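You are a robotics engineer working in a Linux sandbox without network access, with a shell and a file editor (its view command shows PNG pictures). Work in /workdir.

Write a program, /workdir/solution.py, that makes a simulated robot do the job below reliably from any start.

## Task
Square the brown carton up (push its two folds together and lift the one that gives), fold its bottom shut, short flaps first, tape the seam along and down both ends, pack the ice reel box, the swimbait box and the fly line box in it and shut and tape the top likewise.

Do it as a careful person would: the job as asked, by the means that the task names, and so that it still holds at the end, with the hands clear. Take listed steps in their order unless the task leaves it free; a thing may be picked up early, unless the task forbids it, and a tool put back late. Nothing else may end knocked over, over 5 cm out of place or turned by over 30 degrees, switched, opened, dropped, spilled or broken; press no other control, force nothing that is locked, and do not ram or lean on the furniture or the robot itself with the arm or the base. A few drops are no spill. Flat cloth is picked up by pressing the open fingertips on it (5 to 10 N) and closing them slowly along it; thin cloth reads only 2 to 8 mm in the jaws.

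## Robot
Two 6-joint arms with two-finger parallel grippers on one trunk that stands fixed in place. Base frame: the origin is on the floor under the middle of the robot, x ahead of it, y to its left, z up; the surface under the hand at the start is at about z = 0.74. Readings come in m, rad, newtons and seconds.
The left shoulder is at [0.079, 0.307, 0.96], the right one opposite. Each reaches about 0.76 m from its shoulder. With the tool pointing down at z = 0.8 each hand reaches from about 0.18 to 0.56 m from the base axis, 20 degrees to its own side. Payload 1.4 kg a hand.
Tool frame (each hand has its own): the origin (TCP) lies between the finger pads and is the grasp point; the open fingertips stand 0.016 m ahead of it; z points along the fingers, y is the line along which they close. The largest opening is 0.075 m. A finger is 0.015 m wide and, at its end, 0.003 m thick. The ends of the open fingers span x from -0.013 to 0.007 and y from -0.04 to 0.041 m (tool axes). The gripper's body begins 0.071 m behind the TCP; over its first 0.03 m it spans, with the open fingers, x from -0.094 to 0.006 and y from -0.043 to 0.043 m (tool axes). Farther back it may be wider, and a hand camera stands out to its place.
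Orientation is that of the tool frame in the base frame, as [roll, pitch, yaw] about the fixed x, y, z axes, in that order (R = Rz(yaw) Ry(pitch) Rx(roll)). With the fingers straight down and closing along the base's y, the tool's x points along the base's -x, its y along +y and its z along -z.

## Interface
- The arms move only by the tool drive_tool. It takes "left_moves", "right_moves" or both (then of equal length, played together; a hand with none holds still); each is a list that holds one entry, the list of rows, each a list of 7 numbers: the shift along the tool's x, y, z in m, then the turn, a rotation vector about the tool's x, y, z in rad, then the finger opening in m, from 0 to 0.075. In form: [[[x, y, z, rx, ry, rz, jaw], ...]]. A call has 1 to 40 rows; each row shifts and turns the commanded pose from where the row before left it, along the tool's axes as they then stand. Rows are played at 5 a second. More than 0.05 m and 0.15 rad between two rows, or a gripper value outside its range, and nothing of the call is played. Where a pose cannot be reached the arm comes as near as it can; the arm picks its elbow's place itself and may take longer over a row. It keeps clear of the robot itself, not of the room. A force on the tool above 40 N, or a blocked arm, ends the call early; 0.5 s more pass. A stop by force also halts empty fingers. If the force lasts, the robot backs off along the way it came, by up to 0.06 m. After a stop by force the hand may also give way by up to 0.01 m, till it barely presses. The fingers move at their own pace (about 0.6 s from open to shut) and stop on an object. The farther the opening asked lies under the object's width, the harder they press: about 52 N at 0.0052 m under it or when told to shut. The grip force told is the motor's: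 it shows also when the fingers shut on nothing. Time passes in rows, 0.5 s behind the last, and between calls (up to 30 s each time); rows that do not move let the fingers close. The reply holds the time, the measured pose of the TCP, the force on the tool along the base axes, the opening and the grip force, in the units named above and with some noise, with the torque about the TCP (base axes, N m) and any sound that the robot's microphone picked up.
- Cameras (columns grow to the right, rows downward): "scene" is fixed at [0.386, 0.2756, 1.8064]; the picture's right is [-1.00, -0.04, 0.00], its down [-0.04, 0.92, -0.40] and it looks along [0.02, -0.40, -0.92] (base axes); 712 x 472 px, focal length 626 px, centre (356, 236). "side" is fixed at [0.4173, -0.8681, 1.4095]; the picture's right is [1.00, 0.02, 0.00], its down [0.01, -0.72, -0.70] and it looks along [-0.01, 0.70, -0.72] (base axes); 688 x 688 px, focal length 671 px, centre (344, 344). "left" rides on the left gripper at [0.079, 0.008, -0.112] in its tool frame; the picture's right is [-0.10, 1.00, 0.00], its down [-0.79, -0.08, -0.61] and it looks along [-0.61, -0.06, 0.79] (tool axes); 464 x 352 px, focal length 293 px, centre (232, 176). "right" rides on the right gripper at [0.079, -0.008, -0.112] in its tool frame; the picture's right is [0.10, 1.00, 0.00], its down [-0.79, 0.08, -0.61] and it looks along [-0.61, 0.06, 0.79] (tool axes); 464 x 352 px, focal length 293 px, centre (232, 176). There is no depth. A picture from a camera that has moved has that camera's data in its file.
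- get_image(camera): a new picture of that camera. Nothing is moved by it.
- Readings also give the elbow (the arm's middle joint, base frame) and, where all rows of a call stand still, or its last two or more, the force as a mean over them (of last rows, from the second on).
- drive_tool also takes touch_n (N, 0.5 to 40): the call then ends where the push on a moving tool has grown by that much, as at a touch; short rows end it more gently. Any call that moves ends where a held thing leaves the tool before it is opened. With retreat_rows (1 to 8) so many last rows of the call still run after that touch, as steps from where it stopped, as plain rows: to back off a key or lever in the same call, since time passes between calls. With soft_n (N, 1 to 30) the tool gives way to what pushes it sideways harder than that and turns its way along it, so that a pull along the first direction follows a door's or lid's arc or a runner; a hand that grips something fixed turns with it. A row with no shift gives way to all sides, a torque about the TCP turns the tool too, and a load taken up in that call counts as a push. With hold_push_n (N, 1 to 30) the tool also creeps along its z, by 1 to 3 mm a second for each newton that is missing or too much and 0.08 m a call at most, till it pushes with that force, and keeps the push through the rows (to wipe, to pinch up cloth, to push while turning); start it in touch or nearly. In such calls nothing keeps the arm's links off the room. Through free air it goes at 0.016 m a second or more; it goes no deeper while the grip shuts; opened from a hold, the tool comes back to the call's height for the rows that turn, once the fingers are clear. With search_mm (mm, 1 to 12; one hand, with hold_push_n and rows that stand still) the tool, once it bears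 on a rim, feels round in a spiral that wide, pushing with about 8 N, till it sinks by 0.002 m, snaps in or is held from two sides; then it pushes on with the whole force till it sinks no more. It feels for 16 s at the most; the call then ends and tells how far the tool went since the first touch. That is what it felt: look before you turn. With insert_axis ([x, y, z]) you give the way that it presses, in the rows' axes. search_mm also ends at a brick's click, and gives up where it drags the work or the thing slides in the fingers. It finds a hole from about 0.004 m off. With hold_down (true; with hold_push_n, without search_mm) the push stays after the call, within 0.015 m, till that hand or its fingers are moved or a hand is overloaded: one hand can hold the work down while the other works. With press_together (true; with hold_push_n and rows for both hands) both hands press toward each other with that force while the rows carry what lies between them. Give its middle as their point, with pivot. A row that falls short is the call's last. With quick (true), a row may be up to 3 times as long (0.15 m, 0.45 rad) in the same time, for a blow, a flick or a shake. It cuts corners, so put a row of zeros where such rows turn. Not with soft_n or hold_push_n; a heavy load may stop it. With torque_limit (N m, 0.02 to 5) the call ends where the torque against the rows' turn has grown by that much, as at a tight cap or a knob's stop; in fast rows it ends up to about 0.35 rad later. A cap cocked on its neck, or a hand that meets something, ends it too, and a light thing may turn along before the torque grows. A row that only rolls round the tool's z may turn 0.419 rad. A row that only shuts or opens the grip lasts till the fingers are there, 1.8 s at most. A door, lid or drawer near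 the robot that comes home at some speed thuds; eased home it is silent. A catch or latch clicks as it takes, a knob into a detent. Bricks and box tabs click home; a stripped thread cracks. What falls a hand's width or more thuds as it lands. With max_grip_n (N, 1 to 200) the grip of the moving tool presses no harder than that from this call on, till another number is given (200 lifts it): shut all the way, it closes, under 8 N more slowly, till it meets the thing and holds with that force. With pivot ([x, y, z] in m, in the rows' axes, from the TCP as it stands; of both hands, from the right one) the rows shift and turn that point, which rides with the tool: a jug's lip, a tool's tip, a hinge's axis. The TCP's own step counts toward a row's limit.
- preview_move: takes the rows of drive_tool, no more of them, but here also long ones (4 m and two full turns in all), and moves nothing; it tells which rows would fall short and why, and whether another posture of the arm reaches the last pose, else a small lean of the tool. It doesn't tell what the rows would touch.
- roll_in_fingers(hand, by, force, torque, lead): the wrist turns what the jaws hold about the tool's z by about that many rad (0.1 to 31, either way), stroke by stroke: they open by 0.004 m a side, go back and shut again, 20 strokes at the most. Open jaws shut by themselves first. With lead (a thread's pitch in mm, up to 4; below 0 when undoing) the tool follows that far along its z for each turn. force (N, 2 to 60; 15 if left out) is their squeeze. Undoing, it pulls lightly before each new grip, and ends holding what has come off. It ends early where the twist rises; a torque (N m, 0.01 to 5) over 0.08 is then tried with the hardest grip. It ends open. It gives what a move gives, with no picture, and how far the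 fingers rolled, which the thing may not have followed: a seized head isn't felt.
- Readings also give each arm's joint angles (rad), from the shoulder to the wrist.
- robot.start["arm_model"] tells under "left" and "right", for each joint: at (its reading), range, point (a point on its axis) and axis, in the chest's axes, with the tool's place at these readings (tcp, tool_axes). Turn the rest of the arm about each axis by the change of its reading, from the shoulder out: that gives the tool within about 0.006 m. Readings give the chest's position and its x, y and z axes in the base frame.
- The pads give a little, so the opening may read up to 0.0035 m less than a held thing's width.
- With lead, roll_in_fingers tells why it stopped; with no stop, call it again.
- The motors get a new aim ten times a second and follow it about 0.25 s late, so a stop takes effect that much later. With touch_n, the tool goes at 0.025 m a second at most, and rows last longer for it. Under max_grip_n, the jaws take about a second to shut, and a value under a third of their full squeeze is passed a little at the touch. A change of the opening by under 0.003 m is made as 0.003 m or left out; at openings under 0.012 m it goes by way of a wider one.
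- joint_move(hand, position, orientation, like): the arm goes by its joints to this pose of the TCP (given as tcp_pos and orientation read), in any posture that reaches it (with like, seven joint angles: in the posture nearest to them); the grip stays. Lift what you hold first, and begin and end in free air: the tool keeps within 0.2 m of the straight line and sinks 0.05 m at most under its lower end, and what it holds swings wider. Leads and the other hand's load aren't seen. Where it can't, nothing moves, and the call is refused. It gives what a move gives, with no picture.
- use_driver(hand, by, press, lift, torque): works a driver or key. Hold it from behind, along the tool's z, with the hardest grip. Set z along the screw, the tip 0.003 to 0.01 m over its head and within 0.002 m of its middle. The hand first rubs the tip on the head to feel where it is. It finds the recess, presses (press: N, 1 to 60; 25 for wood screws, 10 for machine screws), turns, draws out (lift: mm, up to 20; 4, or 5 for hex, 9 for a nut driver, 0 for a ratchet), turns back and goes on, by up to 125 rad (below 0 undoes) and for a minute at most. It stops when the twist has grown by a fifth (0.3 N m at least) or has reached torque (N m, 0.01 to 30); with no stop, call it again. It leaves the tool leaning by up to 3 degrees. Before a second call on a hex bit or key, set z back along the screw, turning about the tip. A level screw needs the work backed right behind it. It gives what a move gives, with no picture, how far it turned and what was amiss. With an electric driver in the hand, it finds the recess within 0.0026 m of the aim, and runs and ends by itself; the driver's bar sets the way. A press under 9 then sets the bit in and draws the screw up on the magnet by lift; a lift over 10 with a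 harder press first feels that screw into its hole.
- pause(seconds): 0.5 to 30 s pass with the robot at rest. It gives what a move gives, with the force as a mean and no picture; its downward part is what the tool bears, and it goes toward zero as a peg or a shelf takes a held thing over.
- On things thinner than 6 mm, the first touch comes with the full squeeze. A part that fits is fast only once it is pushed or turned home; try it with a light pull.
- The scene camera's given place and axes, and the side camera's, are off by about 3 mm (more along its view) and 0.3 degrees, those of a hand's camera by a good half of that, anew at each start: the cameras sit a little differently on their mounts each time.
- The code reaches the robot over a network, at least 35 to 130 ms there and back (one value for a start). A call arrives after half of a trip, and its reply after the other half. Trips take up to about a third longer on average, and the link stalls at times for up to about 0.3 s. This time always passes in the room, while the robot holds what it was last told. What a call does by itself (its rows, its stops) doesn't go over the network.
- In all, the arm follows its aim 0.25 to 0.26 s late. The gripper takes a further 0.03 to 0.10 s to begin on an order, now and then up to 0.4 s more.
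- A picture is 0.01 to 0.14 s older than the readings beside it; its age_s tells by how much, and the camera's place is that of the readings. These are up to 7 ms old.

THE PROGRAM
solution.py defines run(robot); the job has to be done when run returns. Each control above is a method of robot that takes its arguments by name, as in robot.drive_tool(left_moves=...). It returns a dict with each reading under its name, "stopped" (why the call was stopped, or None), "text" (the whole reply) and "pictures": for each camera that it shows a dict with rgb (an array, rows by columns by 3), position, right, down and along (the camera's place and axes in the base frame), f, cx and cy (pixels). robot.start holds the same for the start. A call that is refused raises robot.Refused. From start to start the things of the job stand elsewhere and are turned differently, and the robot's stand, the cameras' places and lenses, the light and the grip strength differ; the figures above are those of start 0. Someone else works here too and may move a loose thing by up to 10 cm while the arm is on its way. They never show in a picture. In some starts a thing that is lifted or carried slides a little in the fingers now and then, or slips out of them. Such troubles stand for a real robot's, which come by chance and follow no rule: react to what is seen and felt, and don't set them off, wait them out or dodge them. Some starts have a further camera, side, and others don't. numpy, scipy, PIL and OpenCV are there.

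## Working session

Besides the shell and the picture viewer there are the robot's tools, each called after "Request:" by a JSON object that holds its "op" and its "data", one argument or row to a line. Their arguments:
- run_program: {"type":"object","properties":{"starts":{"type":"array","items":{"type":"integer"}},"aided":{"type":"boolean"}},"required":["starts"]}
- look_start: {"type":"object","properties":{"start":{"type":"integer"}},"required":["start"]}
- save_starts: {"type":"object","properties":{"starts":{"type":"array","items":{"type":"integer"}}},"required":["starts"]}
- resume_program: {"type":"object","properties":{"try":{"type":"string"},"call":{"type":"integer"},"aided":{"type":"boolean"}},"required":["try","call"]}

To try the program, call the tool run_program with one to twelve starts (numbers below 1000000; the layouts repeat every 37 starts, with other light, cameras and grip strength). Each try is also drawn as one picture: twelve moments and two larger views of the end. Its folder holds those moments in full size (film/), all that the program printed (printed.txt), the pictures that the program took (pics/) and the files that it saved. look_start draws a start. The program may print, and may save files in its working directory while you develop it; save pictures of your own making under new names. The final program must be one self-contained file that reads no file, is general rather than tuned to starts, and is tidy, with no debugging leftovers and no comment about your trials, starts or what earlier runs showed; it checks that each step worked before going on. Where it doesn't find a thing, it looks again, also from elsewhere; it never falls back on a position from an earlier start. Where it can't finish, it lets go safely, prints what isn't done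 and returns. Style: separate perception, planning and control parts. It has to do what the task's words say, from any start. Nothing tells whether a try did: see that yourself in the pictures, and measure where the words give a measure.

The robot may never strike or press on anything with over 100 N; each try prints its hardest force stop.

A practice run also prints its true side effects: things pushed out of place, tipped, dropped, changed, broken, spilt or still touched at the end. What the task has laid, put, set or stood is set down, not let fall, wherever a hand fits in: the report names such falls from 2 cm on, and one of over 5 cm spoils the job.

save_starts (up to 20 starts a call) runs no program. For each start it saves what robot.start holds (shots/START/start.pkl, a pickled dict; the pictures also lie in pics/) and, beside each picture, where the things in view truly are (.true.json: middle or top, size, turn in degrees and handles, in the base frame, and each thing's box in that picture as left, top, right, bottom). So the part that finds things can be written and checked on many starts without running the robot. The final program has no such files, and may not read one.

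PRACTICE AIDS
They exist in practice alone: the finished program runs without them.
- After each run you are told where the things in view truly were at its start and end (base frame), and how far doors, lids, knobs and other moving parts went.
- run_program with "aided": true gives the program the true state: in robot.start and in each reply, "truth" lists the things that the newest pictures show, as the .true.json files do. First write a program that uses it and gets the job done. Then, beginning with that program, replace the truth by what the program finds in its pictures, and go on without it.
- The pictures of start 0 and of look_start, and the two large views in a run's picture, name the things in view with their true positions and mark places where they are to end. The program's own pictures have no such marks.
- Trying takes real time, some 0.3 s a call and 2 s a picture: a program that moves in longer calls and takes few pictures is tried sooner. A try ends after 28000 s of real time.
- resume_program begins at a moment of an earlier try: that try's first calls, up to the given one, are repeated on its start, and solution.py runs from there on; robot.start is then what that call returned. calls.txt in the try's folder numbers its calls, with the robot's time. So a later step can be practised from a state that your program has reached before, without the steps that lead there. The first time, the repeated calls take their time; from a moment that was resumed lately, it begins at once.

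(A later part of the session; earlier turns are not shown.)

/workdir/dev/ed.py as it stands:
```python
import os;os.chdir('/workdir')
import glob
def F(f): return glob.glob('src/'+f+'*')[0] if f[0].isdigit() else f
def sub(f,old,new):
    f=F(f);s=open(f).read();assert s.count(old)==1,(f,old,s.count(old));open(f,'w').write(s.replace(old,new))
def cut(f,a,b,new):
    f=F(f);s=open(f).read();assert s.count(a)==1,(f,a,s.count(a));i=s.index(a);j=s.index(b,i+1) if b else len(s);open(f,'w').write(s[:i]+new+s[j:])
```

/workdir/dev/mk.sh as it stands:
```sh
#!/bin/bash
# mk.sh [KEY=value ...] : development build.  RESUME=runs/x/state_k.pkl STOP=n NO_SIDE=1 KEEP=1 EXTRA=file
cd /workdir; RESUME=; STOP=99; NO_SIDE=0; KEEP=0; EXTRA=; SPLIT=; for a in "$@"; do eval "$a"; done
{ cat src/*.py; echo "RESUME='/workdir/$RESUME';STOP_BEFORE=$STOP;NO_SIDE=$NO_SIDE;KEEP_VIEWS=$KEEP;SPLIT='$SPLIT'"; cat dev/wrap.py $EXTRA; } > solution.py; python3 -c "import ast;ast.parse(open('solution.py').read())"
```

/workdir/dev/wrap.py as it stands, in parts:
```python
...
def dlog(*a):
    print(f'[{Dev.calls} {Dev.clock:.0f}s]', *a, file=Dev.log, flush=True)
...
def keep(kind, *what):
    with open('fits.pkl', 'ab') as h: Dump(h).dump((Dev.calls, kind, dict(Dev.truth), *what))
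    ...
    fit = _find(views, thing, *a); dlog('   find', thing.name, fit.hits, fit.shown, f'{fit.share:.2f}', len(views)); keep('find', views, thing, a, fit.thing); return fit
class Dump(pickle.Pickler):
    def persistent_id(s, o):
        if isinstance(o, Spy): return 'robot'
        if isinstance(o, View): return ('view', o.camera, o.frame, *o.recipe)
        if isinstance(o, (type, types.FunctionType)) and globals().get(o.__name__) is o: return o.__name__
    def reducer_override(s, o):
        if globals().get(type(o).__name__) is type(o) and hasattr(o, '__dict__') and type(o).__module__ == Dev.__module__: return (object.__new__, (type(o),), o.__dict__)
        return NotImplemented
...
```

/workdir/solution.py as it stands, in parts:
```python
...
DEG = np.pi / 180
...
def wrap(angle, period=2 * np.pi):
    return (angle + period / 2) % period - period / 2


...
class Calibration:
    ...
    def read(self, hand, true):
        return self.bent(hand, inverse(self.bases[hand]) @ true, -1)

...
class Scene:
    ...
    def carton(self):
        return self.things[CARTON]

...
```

```bash
cd /workdir; rm -rf shots/1??; rm -rf runs/0[0-6]*/pics runs/0[0-6]*/film; python3 - <<'E'
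exec(open('/workdir/dev/ed.py').read())
sub('dev/wrap.py',"class Dump(pickle.Pickler):","""_wfr = with_flap_read
def with_flap_read(views, carton, index, hiding, trust=2.0):
    r = _wfr(views, carton, index, hiding, trust)
    if abs(r.upper[index] - carton.upper[index]) > 12 * DEG: dlog('   flap', index, round(carton.upper[index] / DEG), '->', round(r.upper[index] / DEG)); keep('flap', views, carton, (hiding, index, trust), r)
    return r
class Dump(pickle.Pickler):""")
E
bash dev/mk.sh NO_SIDE=1; grep -n "^NO_SIDE\|NO_SIDE *=" solution.py | head -3
```

```text
3081:RESUME='/workdir/';STOP_BEFORE=99;NO_SIDE=1;KEEP_VIEWS=0;SPLIT=''
```

Request:
{"op": "run_program", "data": {
  "starts": [50,53,66,69,73,39,68,42,56,49],
  "aided": true
}}

```text
start 50: the program ran to its end; ended at 285 s after 139 calls; force stops 0; side effects: none; picture: runs/092_start50/film.png
truly, at the start (base frame, m): brown carton middle [0.276, -0.104, 0.742], turned -73.0 degrees; ice reel box middle [0.213, 0.13, 0.76], turned -167.0 degrees; brown carton inside top [0.233, -0.117, 0.818], turned -73.0 degrees; swimbait box middle [0.317, 0.164, 0.755], turned 105.0 degrees; fly line box middle [0.433, 0.229, 0.757], turned -36.0 degrees; brown carton back top flap middle [0.405, -0.22, 0.751], turned to 0.0 degrees (shut 90.0, open 0.0); brown carton back wall middle [0.32, -0.247, 0.751], turned to 178.0 degrees (shut 90.0, open 0.0); brown carton front top flap middle [0.36, -0.077, 0.742], turned to 0.0 degrees (shut 90.0, open 0.0); brown carton right top flap middle [0.412, -0.255, 0.744], turned to -0.0 degrees (shut 90.0, open 0.0); brown carton left top flap middle [0.346, -0.045, 0.748], turned to 0.0 degrees (shut 90.0, open 0.0); brown carton right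 wall middle [0.331, -0.28, 0.744], turned to 2.0 degrees (shut 90.0, open 0.0); brown carton left wall middle [0.265, -0.07, 0.748], turned to 2.0 degrees (shut 90.0, open 0.0); brown carton back bottom flap middle [0.236, -0.273, 0.751], turned to 0.0 degrees (shut 90.0, open 0.0); brown carton front bottom flap middle [0.191, -0.13, 0.742], turned to 0.0 degrees (shut 90.0, open 0.0); brown carton right bottom flap middle [0.25, -0.306, 0.744], turned to -0.0 degrees (shut 90.0, open 0.0); brown carton left bottom flap middle [0.184, -0.095, 0.748], turned to 0.0 degrees (shut 90.0, open 0.0)
truly, at the end (base frame, m): brown carton middle [0.391, -0.058, 0.742], turned -102.0 degrees; ice reel box middle [0.468, 0.352, 0.76], turned -105.0 degrees; brown carton inside top [0.348, -0.049, 0.818], turned -102.0 degrees; swimbait box middle [0.345, 0.326, 0.755], turned -134.0 degrees; fly line box middle [0.433, 0.229, 0.757], turned -36.0 degrees; brown carton right wall middle [0.366, -0.178, 0.818], turned to 81.8 degrees (shut 90.0, open 0.0); brown carton right bottom flap middle [0.283, -0.16, 0.817], turned to -0.0 degrees (shut 90.0, open 0.0); brown carton right top flap middle [0.449, -0.195, 0.817], turned to -0.0 degrees (shut 90.0, open 0.0); brown carton back wall middle [0.387, -0.078, 0.894], turned to 98.2 degrees (shut 90.0, open 0.0); brown carton back bottom flap middle [0.3, -0.06, 0.894], turned to 0.0 degrees (shut 90.0, open 0.0); brown carton back top flap middle [0.474, -0.097, 0.894], turned to 0.0 degrees (shut 90.0, open 0.0); brown carton front bottom flap middle [0.304, -0.04, 0.742], turned to 0.0 degrees (shut 90.0, open 0.0); brown carton front top flap middle [0.478, -0.076, 0.742], turned to 0.0 degrees (shut 90.0, open 0.0);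 red tape gun middle [0.364, -0.546, 0.769], turned 10.0 degrees; carton leaflet middle [0.639, -0.217, 0.873], turned -91.0 degrees; brown carton left wall middle [0.412, 0.041, 0.818], turned to 81.8 degrees (shut 90.0, open 0.0)
truly, parts that move: brown carton back top flap turns from 90 (shut) to 0 (open) degrees: 0 at the start, 0 to 0 on the way, 0 at the end; brown carton back wall turns from 90 (shut) to 0 (open) degrees: 178 at the start, 45 to 178 on the way, 98.2 at the end; brown carton front top flap turns from 90 (shut) to 0 (open) degrees: 0 at the start, 0 to 0 on the way, 0 at the end; brown carton right top flap turns from 90 (shut) to 0 (open) degrees: -0 at the start, -0 to -0 on the way, -0 at the end; brown carton left top flap turns from 90 (shut) to 0 (open) degrees: 0 at the start, 0 to 0 on the way, 0 at the end; brown carton right wall turns from 90 (shut) to 0 (open) degrees: 2 at the start, 2 to 135 on the way, 81.8 at the end; brown carton left wall turns from 90 (shut) to 0 (open) degrees: 2 at the start, 2 to 135 on the way, 81.8 at the end; brown carton back bottom flap turns from 90 (shut) to 0 (open) degrees: 0 at the start, 0 to 0 on the way, 0 at the end
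trying again: the swimbait box is not where it was
trying again: there is no place for the carton
trying again: there is no place for the carton
trying again: there is no place for the carton
trying again: there is no place for the carton
trying again: there is no place for the carton
trying again: there is no place for the carton
FAILED 4 standing the carton bottom up Stuck('too many attempts have failed') achieve:2632<stand_up:2780<run:3243

start 53: the program ran to its end; ended at 743 s after 370 calls; force stops 0; side effects: none; picture: runs/092_start53/film.png
truly, at the start (base frame, m): brown carton middle [0.499, -0.126, 0.742], turned -78.0 degrees; ice reel box middle [0.498, 0.075, 0.76], turned -73.0 degrees; brown carton inside top [0.455, -0.135, 0.818], turned -78.0 degrees; swimbait box middle [0.624, 0.073, 0.755], turned -47.0 degrees; fly line box middle [0.571, 0.24, 0.757], turned -104.0 degrees; brown carton front bottom flap middle [0.412, -0.145, 0.742], turned to 0.0 degrees (shut 90.0, open 0.0); brown carton left bottom flap middle [0.408, -0.11, 0.748], turned to 0.0 degrees (shut 90.0, open 0.0); brown carton back bottom flap middle [0.444, -0.291, 0.751], turned to 0.0 degrees (shut 90.0, open 0.0); brown carton left wall middle [0.491, -0.092, 0.748], turned to 2.0 degrees (shut 90.0, open 0.0); brown carton right bottom flap middle [0.455, -0.325, 0.744], turned to -0.0 degrees (shut 90.0, open 0.0); brown carton back wall middle [0.531, -0.272, 0.751], turned to 178.0 degrees (shut 90.0, open 0.0); brown carton right wall middle [0.538, -0.307, 0.744], turned to 2.0 degrees (shut 90.0, open 0.0); brown carton left top flap middle [0.574, -0.074, 0.748], turned to 0.0 degrees (shut 90.0, open 0.0); brown carton front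 top flap middle [0.586, -0.107, 0.742], turned to 0.0 degrees (shut 90.0, open 0.0); brown carton back top flap middle [0.618, -0.253, 0.751], turned to 0.0 degrees (shut 90.0, open 0.0); brown carton right top flap middle [0.621, -0.289, 0.744], turned to -0.0 degrees (shut 90.0, open 0.0)
truly, at the end (base frame, m): ice reel box middle [0.441, 0.3, 0.76], turned -43.0 degrees; brown carton inside top [0.453, -0.193, 0.911], turned 141.0 degrees; swimbait box middle [0.517, 0.374, 0.755], turned -17.0 degrees; fly line box middle [0.571, 0.24, 0.757], turned -104.0 degrees; red tape gun middle [0.497, -0.471, 0.767], turned 127.0 degrees; brown carton left wall middle [0.538, -0.261, 0.866], turned to 87.4 degrees (shut 90.0, open 0.0); brown carton left bottom flap middle [0.509, -0.236, 0.913], turned to 89.9 degrees (shut 90.0, open 0.0); brown carton left top flap middle [0.538, -0.261, 0.782], turned to 0.0 degrees (shut 90.0, open 0.0); brown carton back wall middle [0.4, -0.249, 0.866], turned to 92.6 degrees (shut 90.0, open 0.0); brown carton back bottom flap middle [0.417, -0.228, 0.944], turned to 44.5 degrees (shut 90.0, open 0.0); brown carton back top flap middle [0.401, -0.249, 0.778], turned to 0.6 degrees (shut 90.0, open 0.0); brown carton front bottom flap middle [0.484, -0.155, 0.943], turned to 47.6 degrees (shut 90.0, open 0.0); brown carton right bottom flap middle [0.392, -0.146, 0.914], turned to 88.6 degrees (shut 90.0, open 0.0); brown carton front top flap middle [0.5, -0.134, 0.778], turned to 2.1 degrees (shut 90.0, open 0.0); brown carton right wall middle [0.363, -0.121, 0.866], turned to 87.4 degrees (shut 90.0, open 0.0); brown carton right top flap middle [0.363, -0.121, 0.782], turned to -0.0 degrees (shut 90.0, open 0.0)
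truly, parts that move: brown carton front bottom flap turns from 90 (shut) to 0 (open) degrees: 0 at the start, -1.5 to 84.4 on the way, 47.6 at the end; brown carton left bottom flap turns from 90 (shut) to 0 (open) degrees: 0 at the start, -5.3 to 149.2 on the way, 89.9 at the end; brown carton back bottom flap turns from 90 (shut) to 0 (open) degrees: 0 at the start, 0 to 78.9 on the way, 44.5 at the end; brown carton left wall turns from 90 (shut) to 0 (open) degrees: 2 at the start, 2 to 135 on the way, 87.4 at the end; brown carton right bottom flap turns from 90 (shut) to 0 (open) degrees: -0 at the start, -0.5 to 146.2 on the way, 88.6 at the end; brown carton back wall turns from 90 (shut) to 0 (open) degrees: 178 at the start, 45 to 178 on the way, 92.6 at the end; brown carton right wall turns from 90 (shut) to 0 (open) degrees: 2 at the start, 2 to 135 on the way, 87.4 at the end; brown carton left top flap turns from 90 (shut) to 0 (open) degrees: 0 at the start, 0 to 0 on the way, 0 at the end
trying again: the grip has missed the flap
trying again: the tape gun has shifted in the fingers
FAILED 7 taping the bottom Stuck('the tape gun is nowhere to be seen') search:2481<f:3135<find_anew:2506<locate:2501<f:3135<approach:2669

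start 66: the program ran to its end; ended at 1297 s after 693 calls; force stops 0; side effects: none; picture: runs/092_start66/film.png
truly, at the start (base frame, m): brown carton middle [0.524, -0.171, 0.742], turned -87.0 degrees; ice reel box middle [0.404, 0.059, 0.76], turned -111.0 degrees; brown carton inside top [0.479, -0.173, 0.818], turned -87.0 degrees; swimbait box middle [0.574, 0.136, 0.755], turned -4.0 degrees; fly line box middle [0.66, 0.001, 0.757], turned 163.0 degrees; brown carton front bottom flap middle [0.435, -0.176, 0.742], turned to 0.0 degrees (shut 90.0, open 0.0); brown carton left bottom flap middle [0.437, -0.14, 0.748], turned to 0.0 degrees (shut 90.0, open 0.0); brown carton back bottom flap middle [0.442, -0.325, 0.751], turned to 0.0 degrees (shut 90.0, open 0.0); brown carton left wall middle [0.522, -0.136, 0.748], turned to 2.0 degrees (shut 90.0, open 0.0); brown carton right bottom flap middle [0.447, -0.36, 0.744], turned to -0.0 degrees (shut 90.0, open 0.0); brown carton back wall middle [0.531, -0.321, 0.751], turned to 178.0 degrees (shut 90.0, open 0.0); brown carton right wall middle [0.532, -0.356, 0.744], turned to 2.0 degrees (shut 90.0, open 0.0); brown carton left top flap middle [0.607, -0.132, 0.748], turned to 0.0 degrees (shut 90.0, open 0.0); brown carton front top flap middle [0.612, -0.167, 0.742], turned to 0.0 degrees (shut 90.0, open 0.0); brown carton back top flap middle [0.619, -0.317, 0.751], turned to 0.0 degrees (shut 90.0, open 0.0); brown carton right top flap middle [0.617, -0.352, 0.744], turned to -0.0 degrees (shut 90.0, open 0.0)
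truly, at the end (base frame, m): brown carton middle [0.477, -0.126, 0.792], turned -41.0 degrees; ice reel box middle [0.452, -0.163, 0.766], turned -41.0 degrees; brown carton inside top [0.426, -0.184, 0.748], turned -41.0 degrees; swimbait box middle [0.43, -0.176, 0.8], turned -132.0 degrees; fly line box middle [0.404, -0.215, 0.765], turned 136.0 degrees; brown carton back top flap middle [0.401, -0.213, 0.843], turned to 90.4 degrees (shut 90.0, open 0.0); brown carton back wall middle [0.375, -0.242, 0.792], turned to 90.0 degrees (shut 90.0, open 0.0); brown carton right top flap middle [0.482, -0.232, 0.838], turned to 91.1 degrees (shut 90.0, open 0.0); brown carton left top flap middle [0.37, -0.135, 0.838], turned to 91.1 degrees (shut 90.0, open 0.0); brown carton front top flap middle [0.452, -0.155, 0.843], turned to 90.4 degrees (shut 90.0, open 0.0); brown carton right wall middle [0.51, -0.257, 0.792], turned to 90.0 degrees (shut 90.0, open 0.0)
truly, parts that move: brown carton front bottom flap turns from 90 (shut) to 0 (open) degrees: 0 at the start, -0.2 to 90.4 on the way, 90 at the end; brown carton left bottom flap turns from 90 (shut) to 0 (open) degrees: 0 at the start, -5.2 to 145.8 on the way, 89.7 at the end; brown carton back bottom flap turns from 90 (shut) to 0 (open) degrees: 0 at the start, -0.2 to 90.4 on the way, 90 at the end; brown carton left wall turns from 90 (shut) to 0 (open) degrees: 2 at the start, 2 to 135 on the way, 90 at the end; brown carton right bottom flap turns from 90 (shut) to 0 (open) degrees: -0 at the start, -1.2 to 148.3 on the way, 89.7 at the end; brown carton back wall turns from 90 (shut) to 0 (open) degrees: 178 at the start, 45 to 178 on the way, 90 at the end; brown carton right wall turns from 90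 (shut) to 0 (open) degrees: 2 at the start, 2 to 135 on the way, 90 at the end; brown carton left top flap turns from 90 (shut) to 0 (open) degrees: 0 at the start, 0 to 147.2 on the way, 91.1 at the end
end call 693 t=1297 real=1520 w90 b 90? 90? 90? 90? t 91 91 90 90 @0.477,-0.126,0.792 y-41 t90

start 69: the program ran to its end; ended at 1238 s after 620 calls; force stops 0; side effects: none; picture: runs/092_start69/film.png
truly, at the start (base frame, m): brown carton middle [0.299, -0.189, 0.742], turned -76.0 degrees; ice reel box middle [0.257, 0.108, 0.76], turned -31.0 degrees; brown carton inside top [0.255, -0.2, 0.818], turned -76.0 degrees; swimbait box middle [0.437, 0.033, 0.755], turned -17.0 degrees; fly line box middle [0.391, 0.136, 0.757], turned -99.0 degrees; brown carton left wall middle [0.29, -0.155, 0.748], turned to 2.0 degrees (shut 90.0, open 0.0); brown carton back wall middle [0.336, -0.334, 0.751], turned to 178.0 degrees (shut 90.0, open 0.0); brown carton front bottom flap middle [0.213, -0.211, 0.742], turned to 0.0 degrees (shut 90.0, open 0.0); brown carton front top flap middle [0.385, -0.167, 0.742], turned to 0.0 degrees (shut 90.0, open 0.0); brown carton left bottom flap middle [0.208, -0.176, 0.748], turned to 0.0 degrees (shut 90.0, open 0.0); brown carton left top flap middle [0.372, -0.134, 0.748], turned to 0.0 degrees (shut 90.0, open 0.0); brown carton back bottom flap middle [0.25, -0.356, 0.751], turned to 0.0 degrees (shut 90.0, open 0.0); brown carton back top flap middle [0.422, -0.312, 0.751], turned to 0.0 degrees (shut 90.0, open 0.0); brown carton right wall middle [0.345, -0.368, 0.744], turned to 2.0 degrees (shut 90.0, open 0.0); brown carton right bottom flap middle [0.262, -0.389, 0.744], turned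 to -0.0 degrees (shut 90.0, open 0.0); brown carton right top flap middle [0.427, -0.347, 0.744], turned to -0.0 degrees (shut 90.0, open 0.0)
truly, at the end (base frame, m): brown carton middle [0.474, -0.121, 0.792], turned -39.0 degrees; ice reel box middle [0.455, -0.158, 0.766], turned -37.0 degrees; brown carton inside top [0.426, -0.181, 0.748], turned -39.0 degrees; swimbait box middle [0.427, -0.185, 0.8], turned -129.0 degrees; fly line box middle [0.402, -0.203, 0.763], turned -37.0 degrees; brown carton back wall middle [0.383, -0.245, 0.792], turned to 92.6 degrees (shut 90.0, open 0.0); red tape gun middle [0.396, -0.605, 0.769], turned 23.0 degrees; brown carton back top flap middle [0.407, -0.215, 0.843], turned to 90.3 degrees (shut 90.0, open 0.0); brown carton right top flap middle [0.485, -0.231, 0.839], turned to 90.1 degrees (shut 90.0, open 0.0); brown carton back bottom flap middle [0.407, -0.215, 0.742], turned to 90.0 degrees (shut 90.0, open 0.0); brown carton left top flap middle [0.372, -0.136, 0.839], turned to 90.1 degrees (shut 90.0, open 0.0); brown carton right wall middle [0.515, -0.254, 0.792], turned to 87.4 degrees (shut 90.0, open 0.0); brown carton front top flap middle [0.45, -0.151, 0.843], turned to 90.3 degrees (shut 90.0, open 0.0); brown carton right bottom flap middle [0.485, -0.231, 0.745], turned to 89.7 degrees (shut 90.0, open 0.0); brown carton left wall middle [0.341, -0.113, 0.792], turned to 87.4 degrees (shut 90.0, open 0.0); brown carton left bottom flap middle [0.372, -0.136, 0.745], turned to 89.7 degrees (shut 90.0, open 0.0)
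truly, parts that move: brown carton left wall turns from 90 (shut) to 0 (open) degrees: 2 at the start, 2 to 135 on the way, 87.4 at the end; brown carton back wall turns from 90 (shut) to 0 (open) degrees: 178 at the start, 45 to 178 on the way, 92.6 at the end; brown carton front bottom flap turns from 90 (shut) to 0 (open) degrees: 0 at the start, -0.3 to 90.3 on the way, 90 at the end; brown carton front top flap turns from 90 (shut) to 0 (open) degrees: 0 at the start, -0.6 to 90.3 on the way, 90.3 at the end; brown carton left bottom flap turns from 90 (shut) to 0 (open) degrees: 0 at the start, -5.3 to 148.9 on the way, 89.7 at the end; brown carton left top flap turns from 90 (shut) to 0 (open) degrees: 0 at the start, 0 to 146.9 on the way, 90.1 at the end; brown carton back bottom flap turns from 90 (shut) to 0 (open) degrees: 0 at the start, 0 to 90.3 on the way, 90 at the end; brown carton back top flap turns from 90 (shut) to 0 (open) degrees: 0 at the start, -0.9 to 90.4 on the way, 90.3 at the end
end call 620 t=1238 real=1470 w87 b 90 90 90? 90 t 90 90 90 90 @0.474,-0.121,0.792 y-39 t90

start 73: the program ran to its end; ended at 1337 s after 709 calls; force stops 0; side effects: none; picture: runs/092_start73/film.png
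truly, at the start (base frame, m): brown carton middle [0.43, -0.064, 0.742], turned -75.0 degrees; ice reel box middle [0.418, 0.186, 0.76], turned -138.0 degrees; brown carton inside top [0.387, -0.076, 0.818], turned -75.0 degrees; swimbait box middle [0.613, 0.108, 0.755], turned 31.0 degrees; fly line box middle [0.633, 0.247, 0.757], turned 118.0 degrees; brown carton front bottom flap middle [0.344, -0.087, 0.742], turned to 0.0 degrees (shut 90.0, open 0.0); brown carton left bottom flap middle [0.339, -0.052, 0.748], turned to 0.0 degrees (shut 90.0, open 0.0); brown carton back bottom flap middle [0.382, -0.232, 0.751], turned to 0.0 degrees (shut 90.0, open 0.0); brown carton left wall middle [0.421, -0.03, 0.748], turned to 2.0 degrees (shut 90.0, open 0.0); brown carton right bottom flap middle [0.395, -0.265, 0.744], turned to -0.0 degrees (shut 90.0, open 0.0); brown carton back wall middle [0.468, -0.209, 0.751], turned to 178.0 degrees (shut 90.0, open 0.0); brown carton right wall middle [0.477, -0.244, 0.744], turned to 2.0 degrees (shut 90.0, open 0.0); brown carton left top flap middle [0.504, -0.009, 0.748], turned to 0.0 degrees (shut 90.0, open 0.0); brown carton front top flap middle [0.516, -0.042, 0.742], turned to 0.0 degrees (shut 90.0, open 0.0); brown carton back top flap middle [0.554, -0.187, 0.751], turned to 0.0 degrees (shut 90.0, open 0.0); brown carton right top flap middle [0.559, -0.222, 0.744], turned to -0.0 degrees (shut 90.0, open 0.0)
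truly, at the end (base frame, m): brown carton middle [0.473, -0.125, 0.792], turned -40.0 degrees; ice reel box middle [0.454, -0.166, 0.766], turned 139.0 degrees; brown carton inside top [0.423, -0.184, 0.748], turned -40.0 degrees; swimbait box middle [0.425, -0.18, 0.8], turned -130.0 degrees; fly line box middle [0.405, -0.217, 0.765], turned 137.0 degrees; brown carton back top flap middle [0.404, -0.217, 0.843], turned to 90.3 degrees (shut 90.0, open 0.0); brown carton back wall middle [0.379, -0.247, 0.792], turned to 92.6 degrees (shut 90.0, open 0.0); brown carton right top flap middle [0.481, -0.234, 0.839], turned to 90.1 degrees (shut 90.0, open 0.0); brown carton left top flap middle [0.37, -0.137, 0.839], turned to 90.3 degrees (shut 90.0, open 0.0); red tape gun middle [0.516, -0.446, 0.769], turned 11.0 degrees; brown carton front top flap middle [0.448, -0.154, 0.843], turned to 90.3 degrees (shut 90.0, open 0.0); brown carton right wall middle [0.512, -0.258, 0.792], turned to 87.4 degrees (shut 90.0, open 0.0); brown carton back bottom flap middle [0.404, -0.217, 0.742], turned to 90.0 degrees (shut 90.0, open 0.0); brown carton left wall middle [0.34, -0.114, 0.792], turned to 87.4 degrees (shut 90.0, open 0.0); brown carton left bottom flap middle [0.37, -0.137, 0.745], turned to 89.7 degrees (shut 90.0, open 0.0)
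truly, parts that move: brown carton front bottom flap turns from 90 (shut) to 0 (open) degrees: 0 at the start, -2.9 to 90.3 on the way, 90 at the end; brown carton left bottom flap turns from 90 (shut) to 0 (open) degrees: 0 at the start, -5.2 to 149.1 on the way, 89.7 at the end; brown carton back bottom flap turns from 90 (shut) to 0 (open) degrees: 0 at the start, 0 to 90.3 on the way, 90 at the end; brown carton left wall turns from 90 (shut) to 0 (open) degrees: 2 at the start, 2 to 135 on the way, 87.4 at the end; brown carton right bottom flap turns from 90 (shut) to 0 (open) degrees: -0 at the start, -0.7 to 146.7 on the way, 89.7 at the end; brown carton back wall turns from 90 (shut) to 0 (open) degrees: 178 at the start, 45 to 178 on the way, 92.6 at the end; brown carton right wall turns from 90 (shut) to 0 (open) degrees: 2 at the start, 2 to 135 on the way, 87.4 at the end; brown carton left top flap turns from 90 (shut) to 0 (open) degrees: 0 at the start, 0 to 148.1 on the way, 90.3 at the end
trying again: a long flap has slipped past the fingers
end call 709 t=1337 real=1570 w87 b 90 90? 90? 90 t 90 90 90 90 @0.473,-0.125,0.792 y-40 t90

start 39: the program ran to its end; ended at 1789 s after 954 calls; force stops 0; side effects: none; picture: runs/092_start39/film.png
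truly, at the start (base frame, m): brown carton middle [0.327, -0.194, 0.742], turned -59.0 degrees; ice reel box middle [0.359, 0.145, 0.76], turned -146.0 degrees; brown carton inside top [0.289, -0.216, 0.818], turned -59.0 degrees; swimbait box middle [0.218, 0.112, 0.755], turned -65.0 degrees; fly line box middle [0.562, 0.115, 0.757], turned -133.0 degrees; brown carton left wall middle [0.309, -0.163, 0.748], turned to 2.0 degrees (shut 90.0, open 0.0); brown carton left top flap middle [0.382, -0.12, 0.748], turned to 0.0 degrees (shut 90.0, open 0.0); brown carton left bottom flap middle [0.237, -0.207, 0.748], turned to 0.0 degrees (shut 90.0, open 0.0); brown carton front top flap middle [0.404, -0.148, 0.742], turned to 0.0 degrees (shut 90.0, open 0.0); brown carton front bottom flap middle [0.251, -0.239, 0.742], turned to 0.0 degrees (shut 90.0, open 0.0); brown carton back wall middle [0.404, -0.322, 0.751], turned to 178.0 degrees (shut 90.0, open 0.0); brown carton back top flap middle [0.481, -0.277, 0.751], turned to 0.0 degrees (shut 90.0, open 0.0); brown carton back bottom flap middle [0.328, -0.368, 0.751], turned to 0.0 degrees (shut 90.0, open 0.0); brown carton right wall middle [0.423, -0.352, 0.744], turned to 2.0 degrees (shut 90.0, open 0.0); brown carton right top flap middle [0.495, -0.309, 0.744], turned to -0.0 degrees (shut 90.0, open 0.0); brown carton right bottom flap middle [0.35, -0.396, 0.744], turned to -0.0 degrees (shut 90.0, open 0.0)
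truly, at the end (base frame, m): brown carton middle [0.468, -0.127, 0.792], turned -39.0 degrees; ice reel box middle [0.446, -0.166, 0.767], turned 142.0 degrees; brown carton inside top [0.42, -0.187, 0.748], turned -39.0 degrees; swimbait box middle [0.418, -0.194, 0.801], turned -129.0 degrees; fly line box middle [0.4, -0.221, 0.765], turned 141.0 degrees; brown carton left top flap middle [0.366, -0.141, 0.839], turned to 89.8 degrees (shut 90.0, open 0.0); brown carton front top flap middle [0.449, -0.151, 0.866], turned to 53.3 degrees (shut 90.0, open 0.0); brown carton back top flap middle [0.396, -0.227, 0.866], turned to 53.3 degrees (shut 90.0, open 0.0); brown carton left wall middle [0.336, -0.118, 0.792], turned to 87.4 degrees (shut 90.0, open 0.0); brown carton back wall middle [0.377, -0.25, 0.792], turned to 92.6 degrees (shut 90.0, open 0.0); brown carton right top flap middle [0.479, -0.236, 0.839], turned to 89.9 degrees (shut 90.0, open 0.0); brown carton left bottom flap middle [0.366, -0.141, 0.745], turned to 89.7 degrees (shut 90.0, open 0.0); brown carton front bottom flap middle [0.444, -0.157, 0.742], turned to 90.0 degrees (shut 90.0, open 0.0); brown carton back bottom flap middle [0.401, -0.221, 0.742], turned to 90.0 degrees (shut 90.0, open 0.0); brown carton right wall middle [0.509, -0.259, 0.792], turned to 87.4 degrees (shut 90.0, open 0.0); brown carton right bottom flap middle [0.479, -0.236, 0.745], turned to 89.7 degrees (shut 90.0, open 0.0)
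truly, parts that move: brown carton left wall turns from 90 (shut) to 0 (open) degrees: 2 at the start, 2 to 135 on the way, 87.4 at the end; brown carton left top flap turns from 90 (shut) to 0 (open) degrees: 0 at the start, 0 to 146.9 on the way, 89.8 at the end; brown carton left bottom flap turns from 90 (shut) to 0 (open) degrees: 0 at the start, -5.2 to 149.2 on the way, 89.7 at the end; brown carton front top flap turns from 90 (shut) to 0 (open) degrees: 0 at the start, -0.6 to 90.3 on the way, 53.3 at the end; brown carton front bottom flap turns from 90 (shut) to 0 (open) degrees: 0 at the start, -1.5 to 90.3 on the way, 90 at the end; brown carton back wall turns from 90 (shut) to 0 (open) degrees: 178 at the start, 45 to 178 on the way, 92.6 at the end; brown carton back top flap turns from 90 (shut) to 0 (open) degrees: 0 at the start, -1 to 90.3 on the way, 53.3 at the end; brown carton back bottom flap turns from 90 (shut) to 0 (open) degrees: 0 at the start, 0 to 90.3 on the way, 90 at the end
trying again: the brown carton is not where it was
trying again: a long flap has slipped past the fingers
trying again: a long flap has slipped past the fingers
trying again: a long flap has slipped past the fingers
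trying again: a long flap has slipped past the fingers
trying again: a long flap has slipped past the fingers
trying again: a long flap has slipped past the fingers
trying again: a long flap has slipped past the fingers
trying again: a long flap has slipped past the fingers
trying again: a long flap has slipped past the fingers
FAILED 14 taping the top Stuck('too many attempts have failed') achieve:2632<seal:2977<run:3243

start 68: the program ran to its end; ended at 1202 s after 573 calls; force stops 0; side effects: none; picture: runs/092_start68/film.png
truly, at the start (base frame, m): brown carton middle [0.325, -0.199, 0.742], turned -74.0 degrees; ice reel box middle [0.233, 0.033, 0.76], turned -143.0 degrees; brown carton inside top [0.282, -0.211, 0.818], turned -74.0 degrees; swimbait box middle [0.34, 0.032, 0.755], turned -101.0 degrees; fly line box middle [0.454, 0.037, 0.757], turned -77.0 degrees; brown carton front bottom flap middle [0.239, -0.224, 0.742], turned to 0.0 degrees (shut 90.0, open 0.0); brown carton back bottom flap middle [0.282, -0.368, 0.751], turned to 0.0 degrees (shut 90.0, open 0.0); brown carton left bottom flap middle [0.233, -0.189, 0.748], turned to 0.0 degrees (shut 90.0, open 0.0); brown carton back wall middle [0.367, -0.342, 0.751], turned to 178.0 degrees (shut 90.0, open 0.0); brown carton left wall middle [0.315, -0.165, 0.748], turned to 2.0 degrees (shut 90.0, open 0.0); brown carton left top flap middle [0.396, -0.141, 0.748], turned to 0.0 degrees (shut 90.0, open 0.0); brown carton front top flap middle [0.41, -0.174, 0.742], turned to 0.0 degrees (shut 90.0, open 0.0); brown carton back top flap middle [0.452, -0.317, 0.751], turned to 0.0 degrees (shut 90.0, open 0.0); red tape gun middle [0.364, -0.596, 0.769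], turned 10.0 degrees; carton leaflet middle [0.656, -0.162, 0.873], turned -98.0 degrees
truly, at the end (base frame, m): brown carton middle [0.445, -0.139, 0.792], turned -54.0 degrees; ice reel box middle [0.412, -0.171, 0.767], turned 125.0 degrees; brown carton inside top [0.383, -0.183, 0.748], turned -54.0 degrees; swimbait box middle [0.383, -0.186, 0.802], turned 35.0 degrees; fly line box middle [0.355, -0.215, 0.765], turned -55.0 degrees; red tape gun middle [0.363, -0.602, 0.769], turned 11.0 degrees; brown carton back top flap middle [0.355, -0.211, 0.843], turned to 90.3 degrees (shut 90.0, open 0.0); brown carton back wall middle [0.324, -0.233, 0.792], turned to 92.6 degrees (shut 90.0, open 0.0); brown carton right top flap middle [0.426, -0.247, 0.839], turned to 90.1 degrees (shut 90.0, open 0.0); brown carton right wall middle [0.45, -0.277, 0.792], turned to 87.4 degrees (shut 90.0, open 0.0); brown carton back bottom flap middle [0.355, -0.211, 0.742], turned to 90.0 degrees (shut 90.0, open 0.0); brown carton front top flap middle [0.414, -0.161, 0.843], turned to 90.3 degrees (shut 90.0, open 0.0); brown carton left top flap middle [0.343, -0.125, 0.839], turned to 90.1 degrees (shut 90.0, open 0.0); brown carton front bottom flap middle [0.414, -0.161, 0.742], turned to 90.0 degrees (shut 90.0, open 0.0); brown carton left wall middle [0.319, -0.095, 0.792], turned to 87.4 degrees (shut 90.0, open 0.0); brown carton left bottom flap middle [0.343, -0.125, 0.745], turned to 89.7 degrees (shut 90.0, open 0.0)
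truly, parts that move: brown carton front bottom flap turns from 90 (shut) to 0 (open) degrees: 0 at the start, 0 to 90.3 on the way, 90 at the end; brown carton back bottom flap turns from 90 (shut) to 0 (open) degrees: 0 at the start, -1 to 90.3 on the way, 90 at the end; brown carton left bottom flap turns from 90 (shut) to 0 (open) degrees: 0 at the start, -5.3 to 145.7 on the way, 89.7 at the end; brown carton back wall turns from 90 (shut) to 0 (open) degrees: 178 at the start, 45 to 178 on the way, 92.6 at the end; brown carton left wall turns from 90 (shut) to 0 (open) degrees: 2 at the start, 2 to 135 on the way, 87.4 at the end; brown carton left top flap turns from 90 (shut) to 0 (open) degrees: 0 at the start, -0.6 to 149.3 on the way, 90.1 at the end; brown carton front top flap turns from 90 (shut) to 0 (open) degrees: 0 at the start, 0 to 90.3 on the way, 90.3 at the end; brown carton back top flap turns from 90 (shut) to 0 (open) degrees: 0 at the start, -1 to 90.3 on the way, 90.3 at the end
trying again: the fly line box is not where it was
end call 573 t=1202 real=1421 w87 b 90 90? 90 90 t 90 90 90 90 @0.445,-0.139,0.792 y-54 t90

start 42: the program ran to its end; ended at 446 s after 177 calls; force stops 0; side effects: none; picture: runs/092_start42/film.png
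truly, at the start (base frame, m): brown carton middle [0.411, -0.037, 0.742], turned -76.0 degrees; ice reel box middle [0.404, 0.22, 0.76], turned -75.0 degrees; brown carton inside top [0.367, -0.048, 0.818], turned -76.0 degrees; swimbait box middle [0.392, 0.356, 0.755], turned 152.0 degrees; fly line box middle [0.561, 0.262, 0.757], turned 23.0 degrees; brown carton left bottom flap middle [0.32, -0.024, 0.748], turned to 0.0 degrees (shut 90.0, open 0.0); brown carton front bottom flap middle [0.325, -0.059, 0.742], turned to 0.0 degrees (shut 90.0, open 0.0); brown carton left wall middle [0.402, -0.003, 0.748], turned to 2.0 degrees (shut 90.0, open 0.0); brown carton back bottom flap middle [0.362, -0.205, 0.751], turned to 0.0 degrees (shut 90.0, open 0.0); brown carton left top flap middle [0.484, 0.018, 0.748], turned to 0.0 degrees (shut 90.0, open 0.0); brown carton back wall middle [0.448, -0.183, 0.751], turned to 178.0 degrees (shut 90.0, open 0.0); brown carton right bottom flap middle [0.374, -0.238, 0.744], turned to -0.0 degrees (shut 90.0, open 0.0); brown carton front top flap middle [0.497, -0.015, 0.742], turned to 0.0 degrees (shut 90.0, open 0.0); brown carton right wall middle [0.456, -0.217, 0.744], turned to 2.0 degrees (shut 90.0, open 0.0); brown carton back top flap middle [0.534, -0.161, 0.751], turned to 0.0 degrees (shut 90.0, open 0.0); brown carton right top flap middle [0.539, -0.196, 0.744], turned to -0.0 degrees (shut 90.0, open 0.0)
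truly, at the end (base frame, m): brown carton middle [0.378, -0.2, 0.866], turned -41.0 degrees; ice reel box middle [0.404, 0.22, 0.76], turned -75.0 degrees; brown carton inside top [0.428, -0.142, 0.911], turned -41.0 degrees; swimbait box middle [0.392, 0.356, 0.755], turned 152.0 degrees; fly line box middle [0.561, 0.262, 0.757], turned 23.0 degrees; brown carton left bottom flap middle [0.352, -0.075, 0.951], turned to 1.4 degrees (shut 90.0, open 0.0); brown carton right bottom flap middle [0.52, -0.223, 0.951], turned to -1.8 degrees (shut 90.0, open 0.0); brown carton left wall middle [0.351, -0.075, 0.866], turned to 82.5 degrees (shut 90.0, open 0.0); brown carton front bottom flap middle [0.377, -0.2, 0.955], turned to -0.8 degrees (shut 90.0, open 0.0); brown carton back bottom flap middle [0.479, -0.114, 0.949], turned to 33.7 degrees (shut 90.0, open 0.0); brown carton back wall middle [0.493, -0.098, 0.866], turned to 97.5 degrees (shut 90.0, open 0.0); brown carton right wall middle [0.519, -0.222, 0.866], turned to 82.5 degrees (shut 90.0, open 0.0); brown carton left top flap middle [0.348, -0.071, 0.782], turned to -7.7 degrees (shut 90.0, open 0.0); brown carton back top flap middle [0.49, -0.1, 0.778], turned to 5.0 degrees (shut 90.0, open 0.0); brown carton right top flap middle [0.519, -0.222, 0.781], turned to 0.9 degrees (shut 90.0, open 0.0); red tape gun middle [0.413, -0.399, 0.769], turned 11.0 degrees
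truly, parts that move: brown carton left bottom flap turns from 90 (shut) to 0 (open) degrees: 0 at the start, -5.4 to 2.7 on the way, 1.4 at the end; brown carton front bottom flap turns from 90 (shut) to 0 (open) degrees: 0 at the start, -1.8 to 0 on the way, -0.8 at the end; brown carton left wall turns from 90 (shut) to 0 (open) degrees: 2 at the start, 2 to 135 on the way, 82.5 at the end; brown carton back bottom flap turns from 90 (shut) to 0 (open) degrees: 0 at the start, 0 to 35.7 on the way, 33.7 at the end; brown carton left top flap turns from 90 (shut) to 0 (open) degrees: 0 at the start, -8.4 to 0 on the way, -7.7 at the end; brown carton back wall turns from 90 (shut) to 0 (open) degrees: 178 at the start, 45 to 178 on the way, 97.5 at the end; brown carton right bottom flap turns from 90 (shut) to 0 (open) degrees: -0 at the start, -4.1 to 8.6 on the way, -1.8 at the end; brown carton front top flap turns from 90 (shut) to 0 (open) degrees: 0 at the start, -3.3 to 0.1 on the way, -1.1 at the end
trying again: stopped in row 5 (right hand): the held thing left the tool; the commanded pose is now the measured one
trying again: the grip has missed the flap
trying again: the arms find no way to set the walls square
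trying again: the arms find no way to set the walls square
trying again: the arms find no way to set the walls square
FAILED 5 folding the bottom's short flaps Stuck('too many attempts have failed') achieve:2632<shut_short:2873<<lambda>:2859<achieve:2627<shut_shorts:2859<run:3243

start 56: the program ran to its end; ended at 1159 s after 553 calls; force stops 0; side effects: none; picture: runs/092_start56/film.png
truly, at the start (base frame, m): brown carton middle [0.524, -0.014, 0.742], turned 175.0 degrees; ice reel box middle [0.385, 0.248, 0.76], turned -47.0 degrees; brown carton inside top [0.528, 0.03, 0.818], turned 175.0 degrees; swimbait box middle [0.501, 0.204, 0.755], turned -113.0 degrees; fly line box middle [0.616, 0.187, 0.757], turned 130.0 degrees; brown carton right bottom flap middle [0.347, 0.086, 0.744], turned to -0.0 degrees (shut 90.0, open 0.0); brown carton back bottom flap middle [0.382, 0.087, 0.751], turned to 0.0 degrees (shut 90.0, open 0.0); brown carton right top flap middle [0.333, -0.083, 0.744], turned to -0.0 degrees (shut 90.0, open 0.0); brown carton back top flap middle [0.368, -0.09, 0.751], turned to 0.0 degrees (shut 90.0, open 0.0); brown carton right wall middle [0.34, 0.001, 0.744], turned to 2.0 degrees (shut 90.0, open 0.0); brown carton back wall middle [0.375, -0.001, 0.751], turned to 178.0 degrees (shut 90.0, open 0.0); brown carton front bottom flap middle [0.532, 0.075, 0.742], turned to 0.0 degrees (shut 90.0, open 0.0); brown carton front top flap middle [0.517, -0.102, 0.742], turned to 0.0 degrees (shut 90.0, open 0.0); brown carton left bottom flap middle [0.566, 0.068, 0.748], turned to 0.0 degrees (shut 90.0, open 0.0); brown carton left top flap middle [0.552, -0.102, 0.748], turned to 0.0 degrees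 (shut 90.0, open 0.0); brown carton left wall middle [0.559, -0.017, 0.748], turned to 2.0 degrees (shut 90.0, open 0.0)
truly, at the end (base frame, m): brown carton middle [0.469, -0.124, 0.792], turned -39.0 degrees; ice reel box middle [0.443, -0.158, 0.767], turned -39.0 degrees; brown carton inside top [0.42, -0.184, 0.748], turned -39.0 degrees; swimbait box middle [0.42, -0.185, 0.801], turned 49.0 degrees; fly line box middle [0.4, -0.214, 0.765], turned 138.0 degrees; brown carton back wall middle [0.377, -0.247, 0.792], turned to 92.6 degrees (shut 90.0, open 0.0); brown carton back top flap middle [0.401, -0.218, 0.843], turned to 90.3 degrees (shut 90.0, open 0.0); brown carton right top flap middle [0.479, -0.233, 0.839], turned to 90.0 degrees (shut 90.0, open 0.0); red tape gun middle [0.513, -0.449, 0.769], turned 11.0 degrees; brown carton back bottom flap middle [0.401, -0.218, 0.742], turned to 90.0 degrees (shut 90.0, open 0.0); brown carton left top flap middle [0.366, -0.138, 0.839], turned to 90.0 degrees (shut 90.0, open 0.0); brown carton right wall middle [0.509, -0.256, 0.792], turned to 87.4 degrees (shut 90.0, open 0.0); brown carton front top flap middle [0.444, -0.154, 0.843], turned to 90.3 degrees (shut 90.0, open 0.0); brown carton left wall middle [0.336, -0.115, 0.792], turned to 87.4 degrees (shut 90.0, open 0.0); brown carton left bottom flap middle [0.366, -0.138, 0.745], turned to 89.7 degrees (shut 90.0, open 0.0); brown carton front bottom flap middle [0.444, -0.154, 0.742], turned to 90.0 degrees (shut 90.0, open 0.0)
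truly, parts that move: brown carton right bottom flap turns from 90 (shut) to 0 (open) degrees: -0 at the start, -0 to 145.1 on the way, 89.7 at the end; brown carton back bottom flap turns from 90 (shut) to 0 (open) degrees: 0 at the start, 0 to 90.3 on the way, 90 at the end; brown carton right top flap turns from 90 (shut) to 0 (open) degrees: -0 at the start, -5.3 to 144.9 on the way, 90 at the end; brown carton back top flap turns from 90 (shut) to 0 (open) degrees: 0 at the start, -1 to 90.3 on the way, 90.3 at the end; brown carton right wall turns from 90 (shut) to 0 (open) degrees: 2 at the start, 2 to 135 on the way, 87.4 at the end; brown carton back wall turns from 90 (shut) to 0 (open) degrees: 178 at the start, 45 to 178 on the way, 92.6 at the end; brown carton front bottom flap turns from 90 (shut) to 0 (open) degrees: 0 at the start, 0 to 90.3 on the way, 90 at the end; brown carton front top flap turns from 90 (shut) to 0 (open) degrees: 0 at the start, -0.1 to 90.3 on the way, 90.3 at the end
end call 553 t=1158 real=1372 w87 b 90 90? 90 90 t 90 90 90 90 @0.469,-0.124,0.792 y-39 t90

start 49: the program ran to its end; ended at 1281 s after 730 calls; force stops 0; side effects: none; picture: runs/092_start49/film.png
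truly, at the start (base frame, m): brown carton middle [0.459, -0.231, 0.742], turned -54.0 degrees; ice reel box middle [0.444, -0.024, 0.76], turned 14.0 degrees; brown carton inside top [0.423, -0.257, 0.818], turned -54.0 degrees; swimbait box middle [0.473, 0.074, 0.755], turned 161.0 degrees; fly line box middle [0.664, -0.047, 0.757], turned 0.0 degrees; brown carton left bottom flap middle [0.37, -0.252, 0.748], turned to 0.0 degrees (shut 90.0, open 0.0); brown carton front bottom flap middle [0.387, -0.283, 0.742], turned to 0.0 degrees (shut 90.0, open 0.0); brown carton left wall middle [0.439, -0.203, 0.748], turned to 2.0 degrees (shut 90.0, open 0.0); brown carton back bottom flap middle [0.474, -0.405, 0.751], turned to 0.0 degrees (shut 90.0, open 0.0); brown carton left top flap middle [0.508, -0.153, 0.748], turned to 0.0 degrees (shut 90.0, open 0.0); brown carton back wall middle [0.546, -0.353, 0.751], turned to 178.0 degrees (shut 90.0, open 0.0); brown carton front top flap middle [0.532, -0.18, 0.742], turned to 0.0 degrees (shut 90.0, open 0.0); brown carton right bottom flap middle [0.498, -0.431, 0.744], turned to -0.0 degrees (shut 90.0, open 0.0); brown carton back top flap middle [0.619, -0.302, 0.751], turned to 0.0 degrees (shut 90.0, open 0.0); red tape gun middle [0.514, -0.596, 0.769], turned 10.0 degrees
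truly, at the end (base frame, m): brown carton middle [0.455, 0.128, 0.792], turned -44.0 degrees; ice reel box middle [0.45, 0.335, 0.76], turned -45.0 degrees; brown carton inside top [0.402, 0.073, 0.748], turned -44.0 degrees; swimbait box middle [0.44, 0.252, 0.755], turned 130.0 degrees; fly line box middle [0.586, 0.248, 0.757], turned 67.0 degrees; brown carton right top flap middle [0.485, -0.006, 0.877], turned to 0.1 degrees (shut 90.0, open 0.0); brown carton front top flap middle [0.454, 0.128, 0.881], turned to 1.2 degrees (shut 90.0, open 0.0); brown carton left top flap middle [0.323, 0.148, 0.877], turned to 0.0 degrees (shut 90.0, open 0.0); brown carton right wall middle [0.485, -0.007, 0.792], turned to 87.5 degrees (shut 90.0, open 0.0); brown carton left wall middle [0.323, 0.148, 0.792], turned to 87.5 degrees (shut 90.0, open 0.0); brown carton back top flap middle [0.354, 0.013, 0.881], turned to 0.2 degrees (shut 90.0, open 0.0); brown carton left bottom flap middle [0.352, 0.123, 0.746], turned to 89.9 degrees (shut 90.0, open 0.0); brown carton right bottom flap middle [0.457, 0.019, 0.746], turned to 89.9 degrees (shut 90.0, open 0.0); brown carton front bottom flap middle [0.428, 0.101, 0.742], turned to 90.2 degrees (shut 90.0, open 0.0); brown carton back wall middle [0.354, 0.013, 0.792], turned to 92.5 degrees (shut 90.0, open 0.0); brown carton back bottom flap middle [0.38, 0.04, 0.742], turned to 90.2 degrees (shut 90.0, open 0.0)
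truly, parts that move: brown carton left bottom flap turns from 90 (shut) to 0 (open) degrees: 0 at the start, -5.2 to 146.2 on the way, 89.9 at the end; brown carton front bottom flap turns from 90 (shut) to 0 (open) degrees: 0 at the start, -1.5 to 90.3 on the way, 90.2 at the end; brown carton left wall turns from 90 (shut) to 0 (open) degrees: 2 at the start, 2 to 135 on the way, 87.5 at the end; brown carton back bottom flap turns from 90 (shut) to 0 (open) degrees: 0 at the start, 0 to 90.3 on the way, 90.2 at the end; brown carton left top flap turns from 90 (shut) to 0 (open) degrees: 0 at the start, 0 to 0 on the way, 0 at the end; brown carton back wall turns from 90 (shut) to 0 (open) degrees: 178 at the start, 45 to 178 on the way, 92.5 at the end; brown carton front top flap turns from 90 (shut) to 0 (open) degrees: 0 at the start, 0 to 4.3 on the way, 1.2 at the end; brown carton right bottom flap turns from 90 (shut) to 0 (open) degrees: -0 at the start, -0.6 to 145.7 on the way, 89.9 at the end
trying again: the tape gun has slipped out of the fingers
trying again: the fly line box is not where it was
trying again: the arms find no way to take the carton between them
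trying again: the arms find no way to take the carton between them
trying again: the brown carton is not where it was
trying again: the brown carton is not where it was
trying again: the brown carton is not where it was
trying again: left hand out of reach, approached as far as the arm can: row 36 (row 36: the arm would meet the other arm; short by 0.012 m and 0.035 rad)
trying again: the ice reel box is not where it was
FAILED 9 packing the ice reel box Stuck('too many attempts have failed') achieve:2632<pack:3035<run:3243
```

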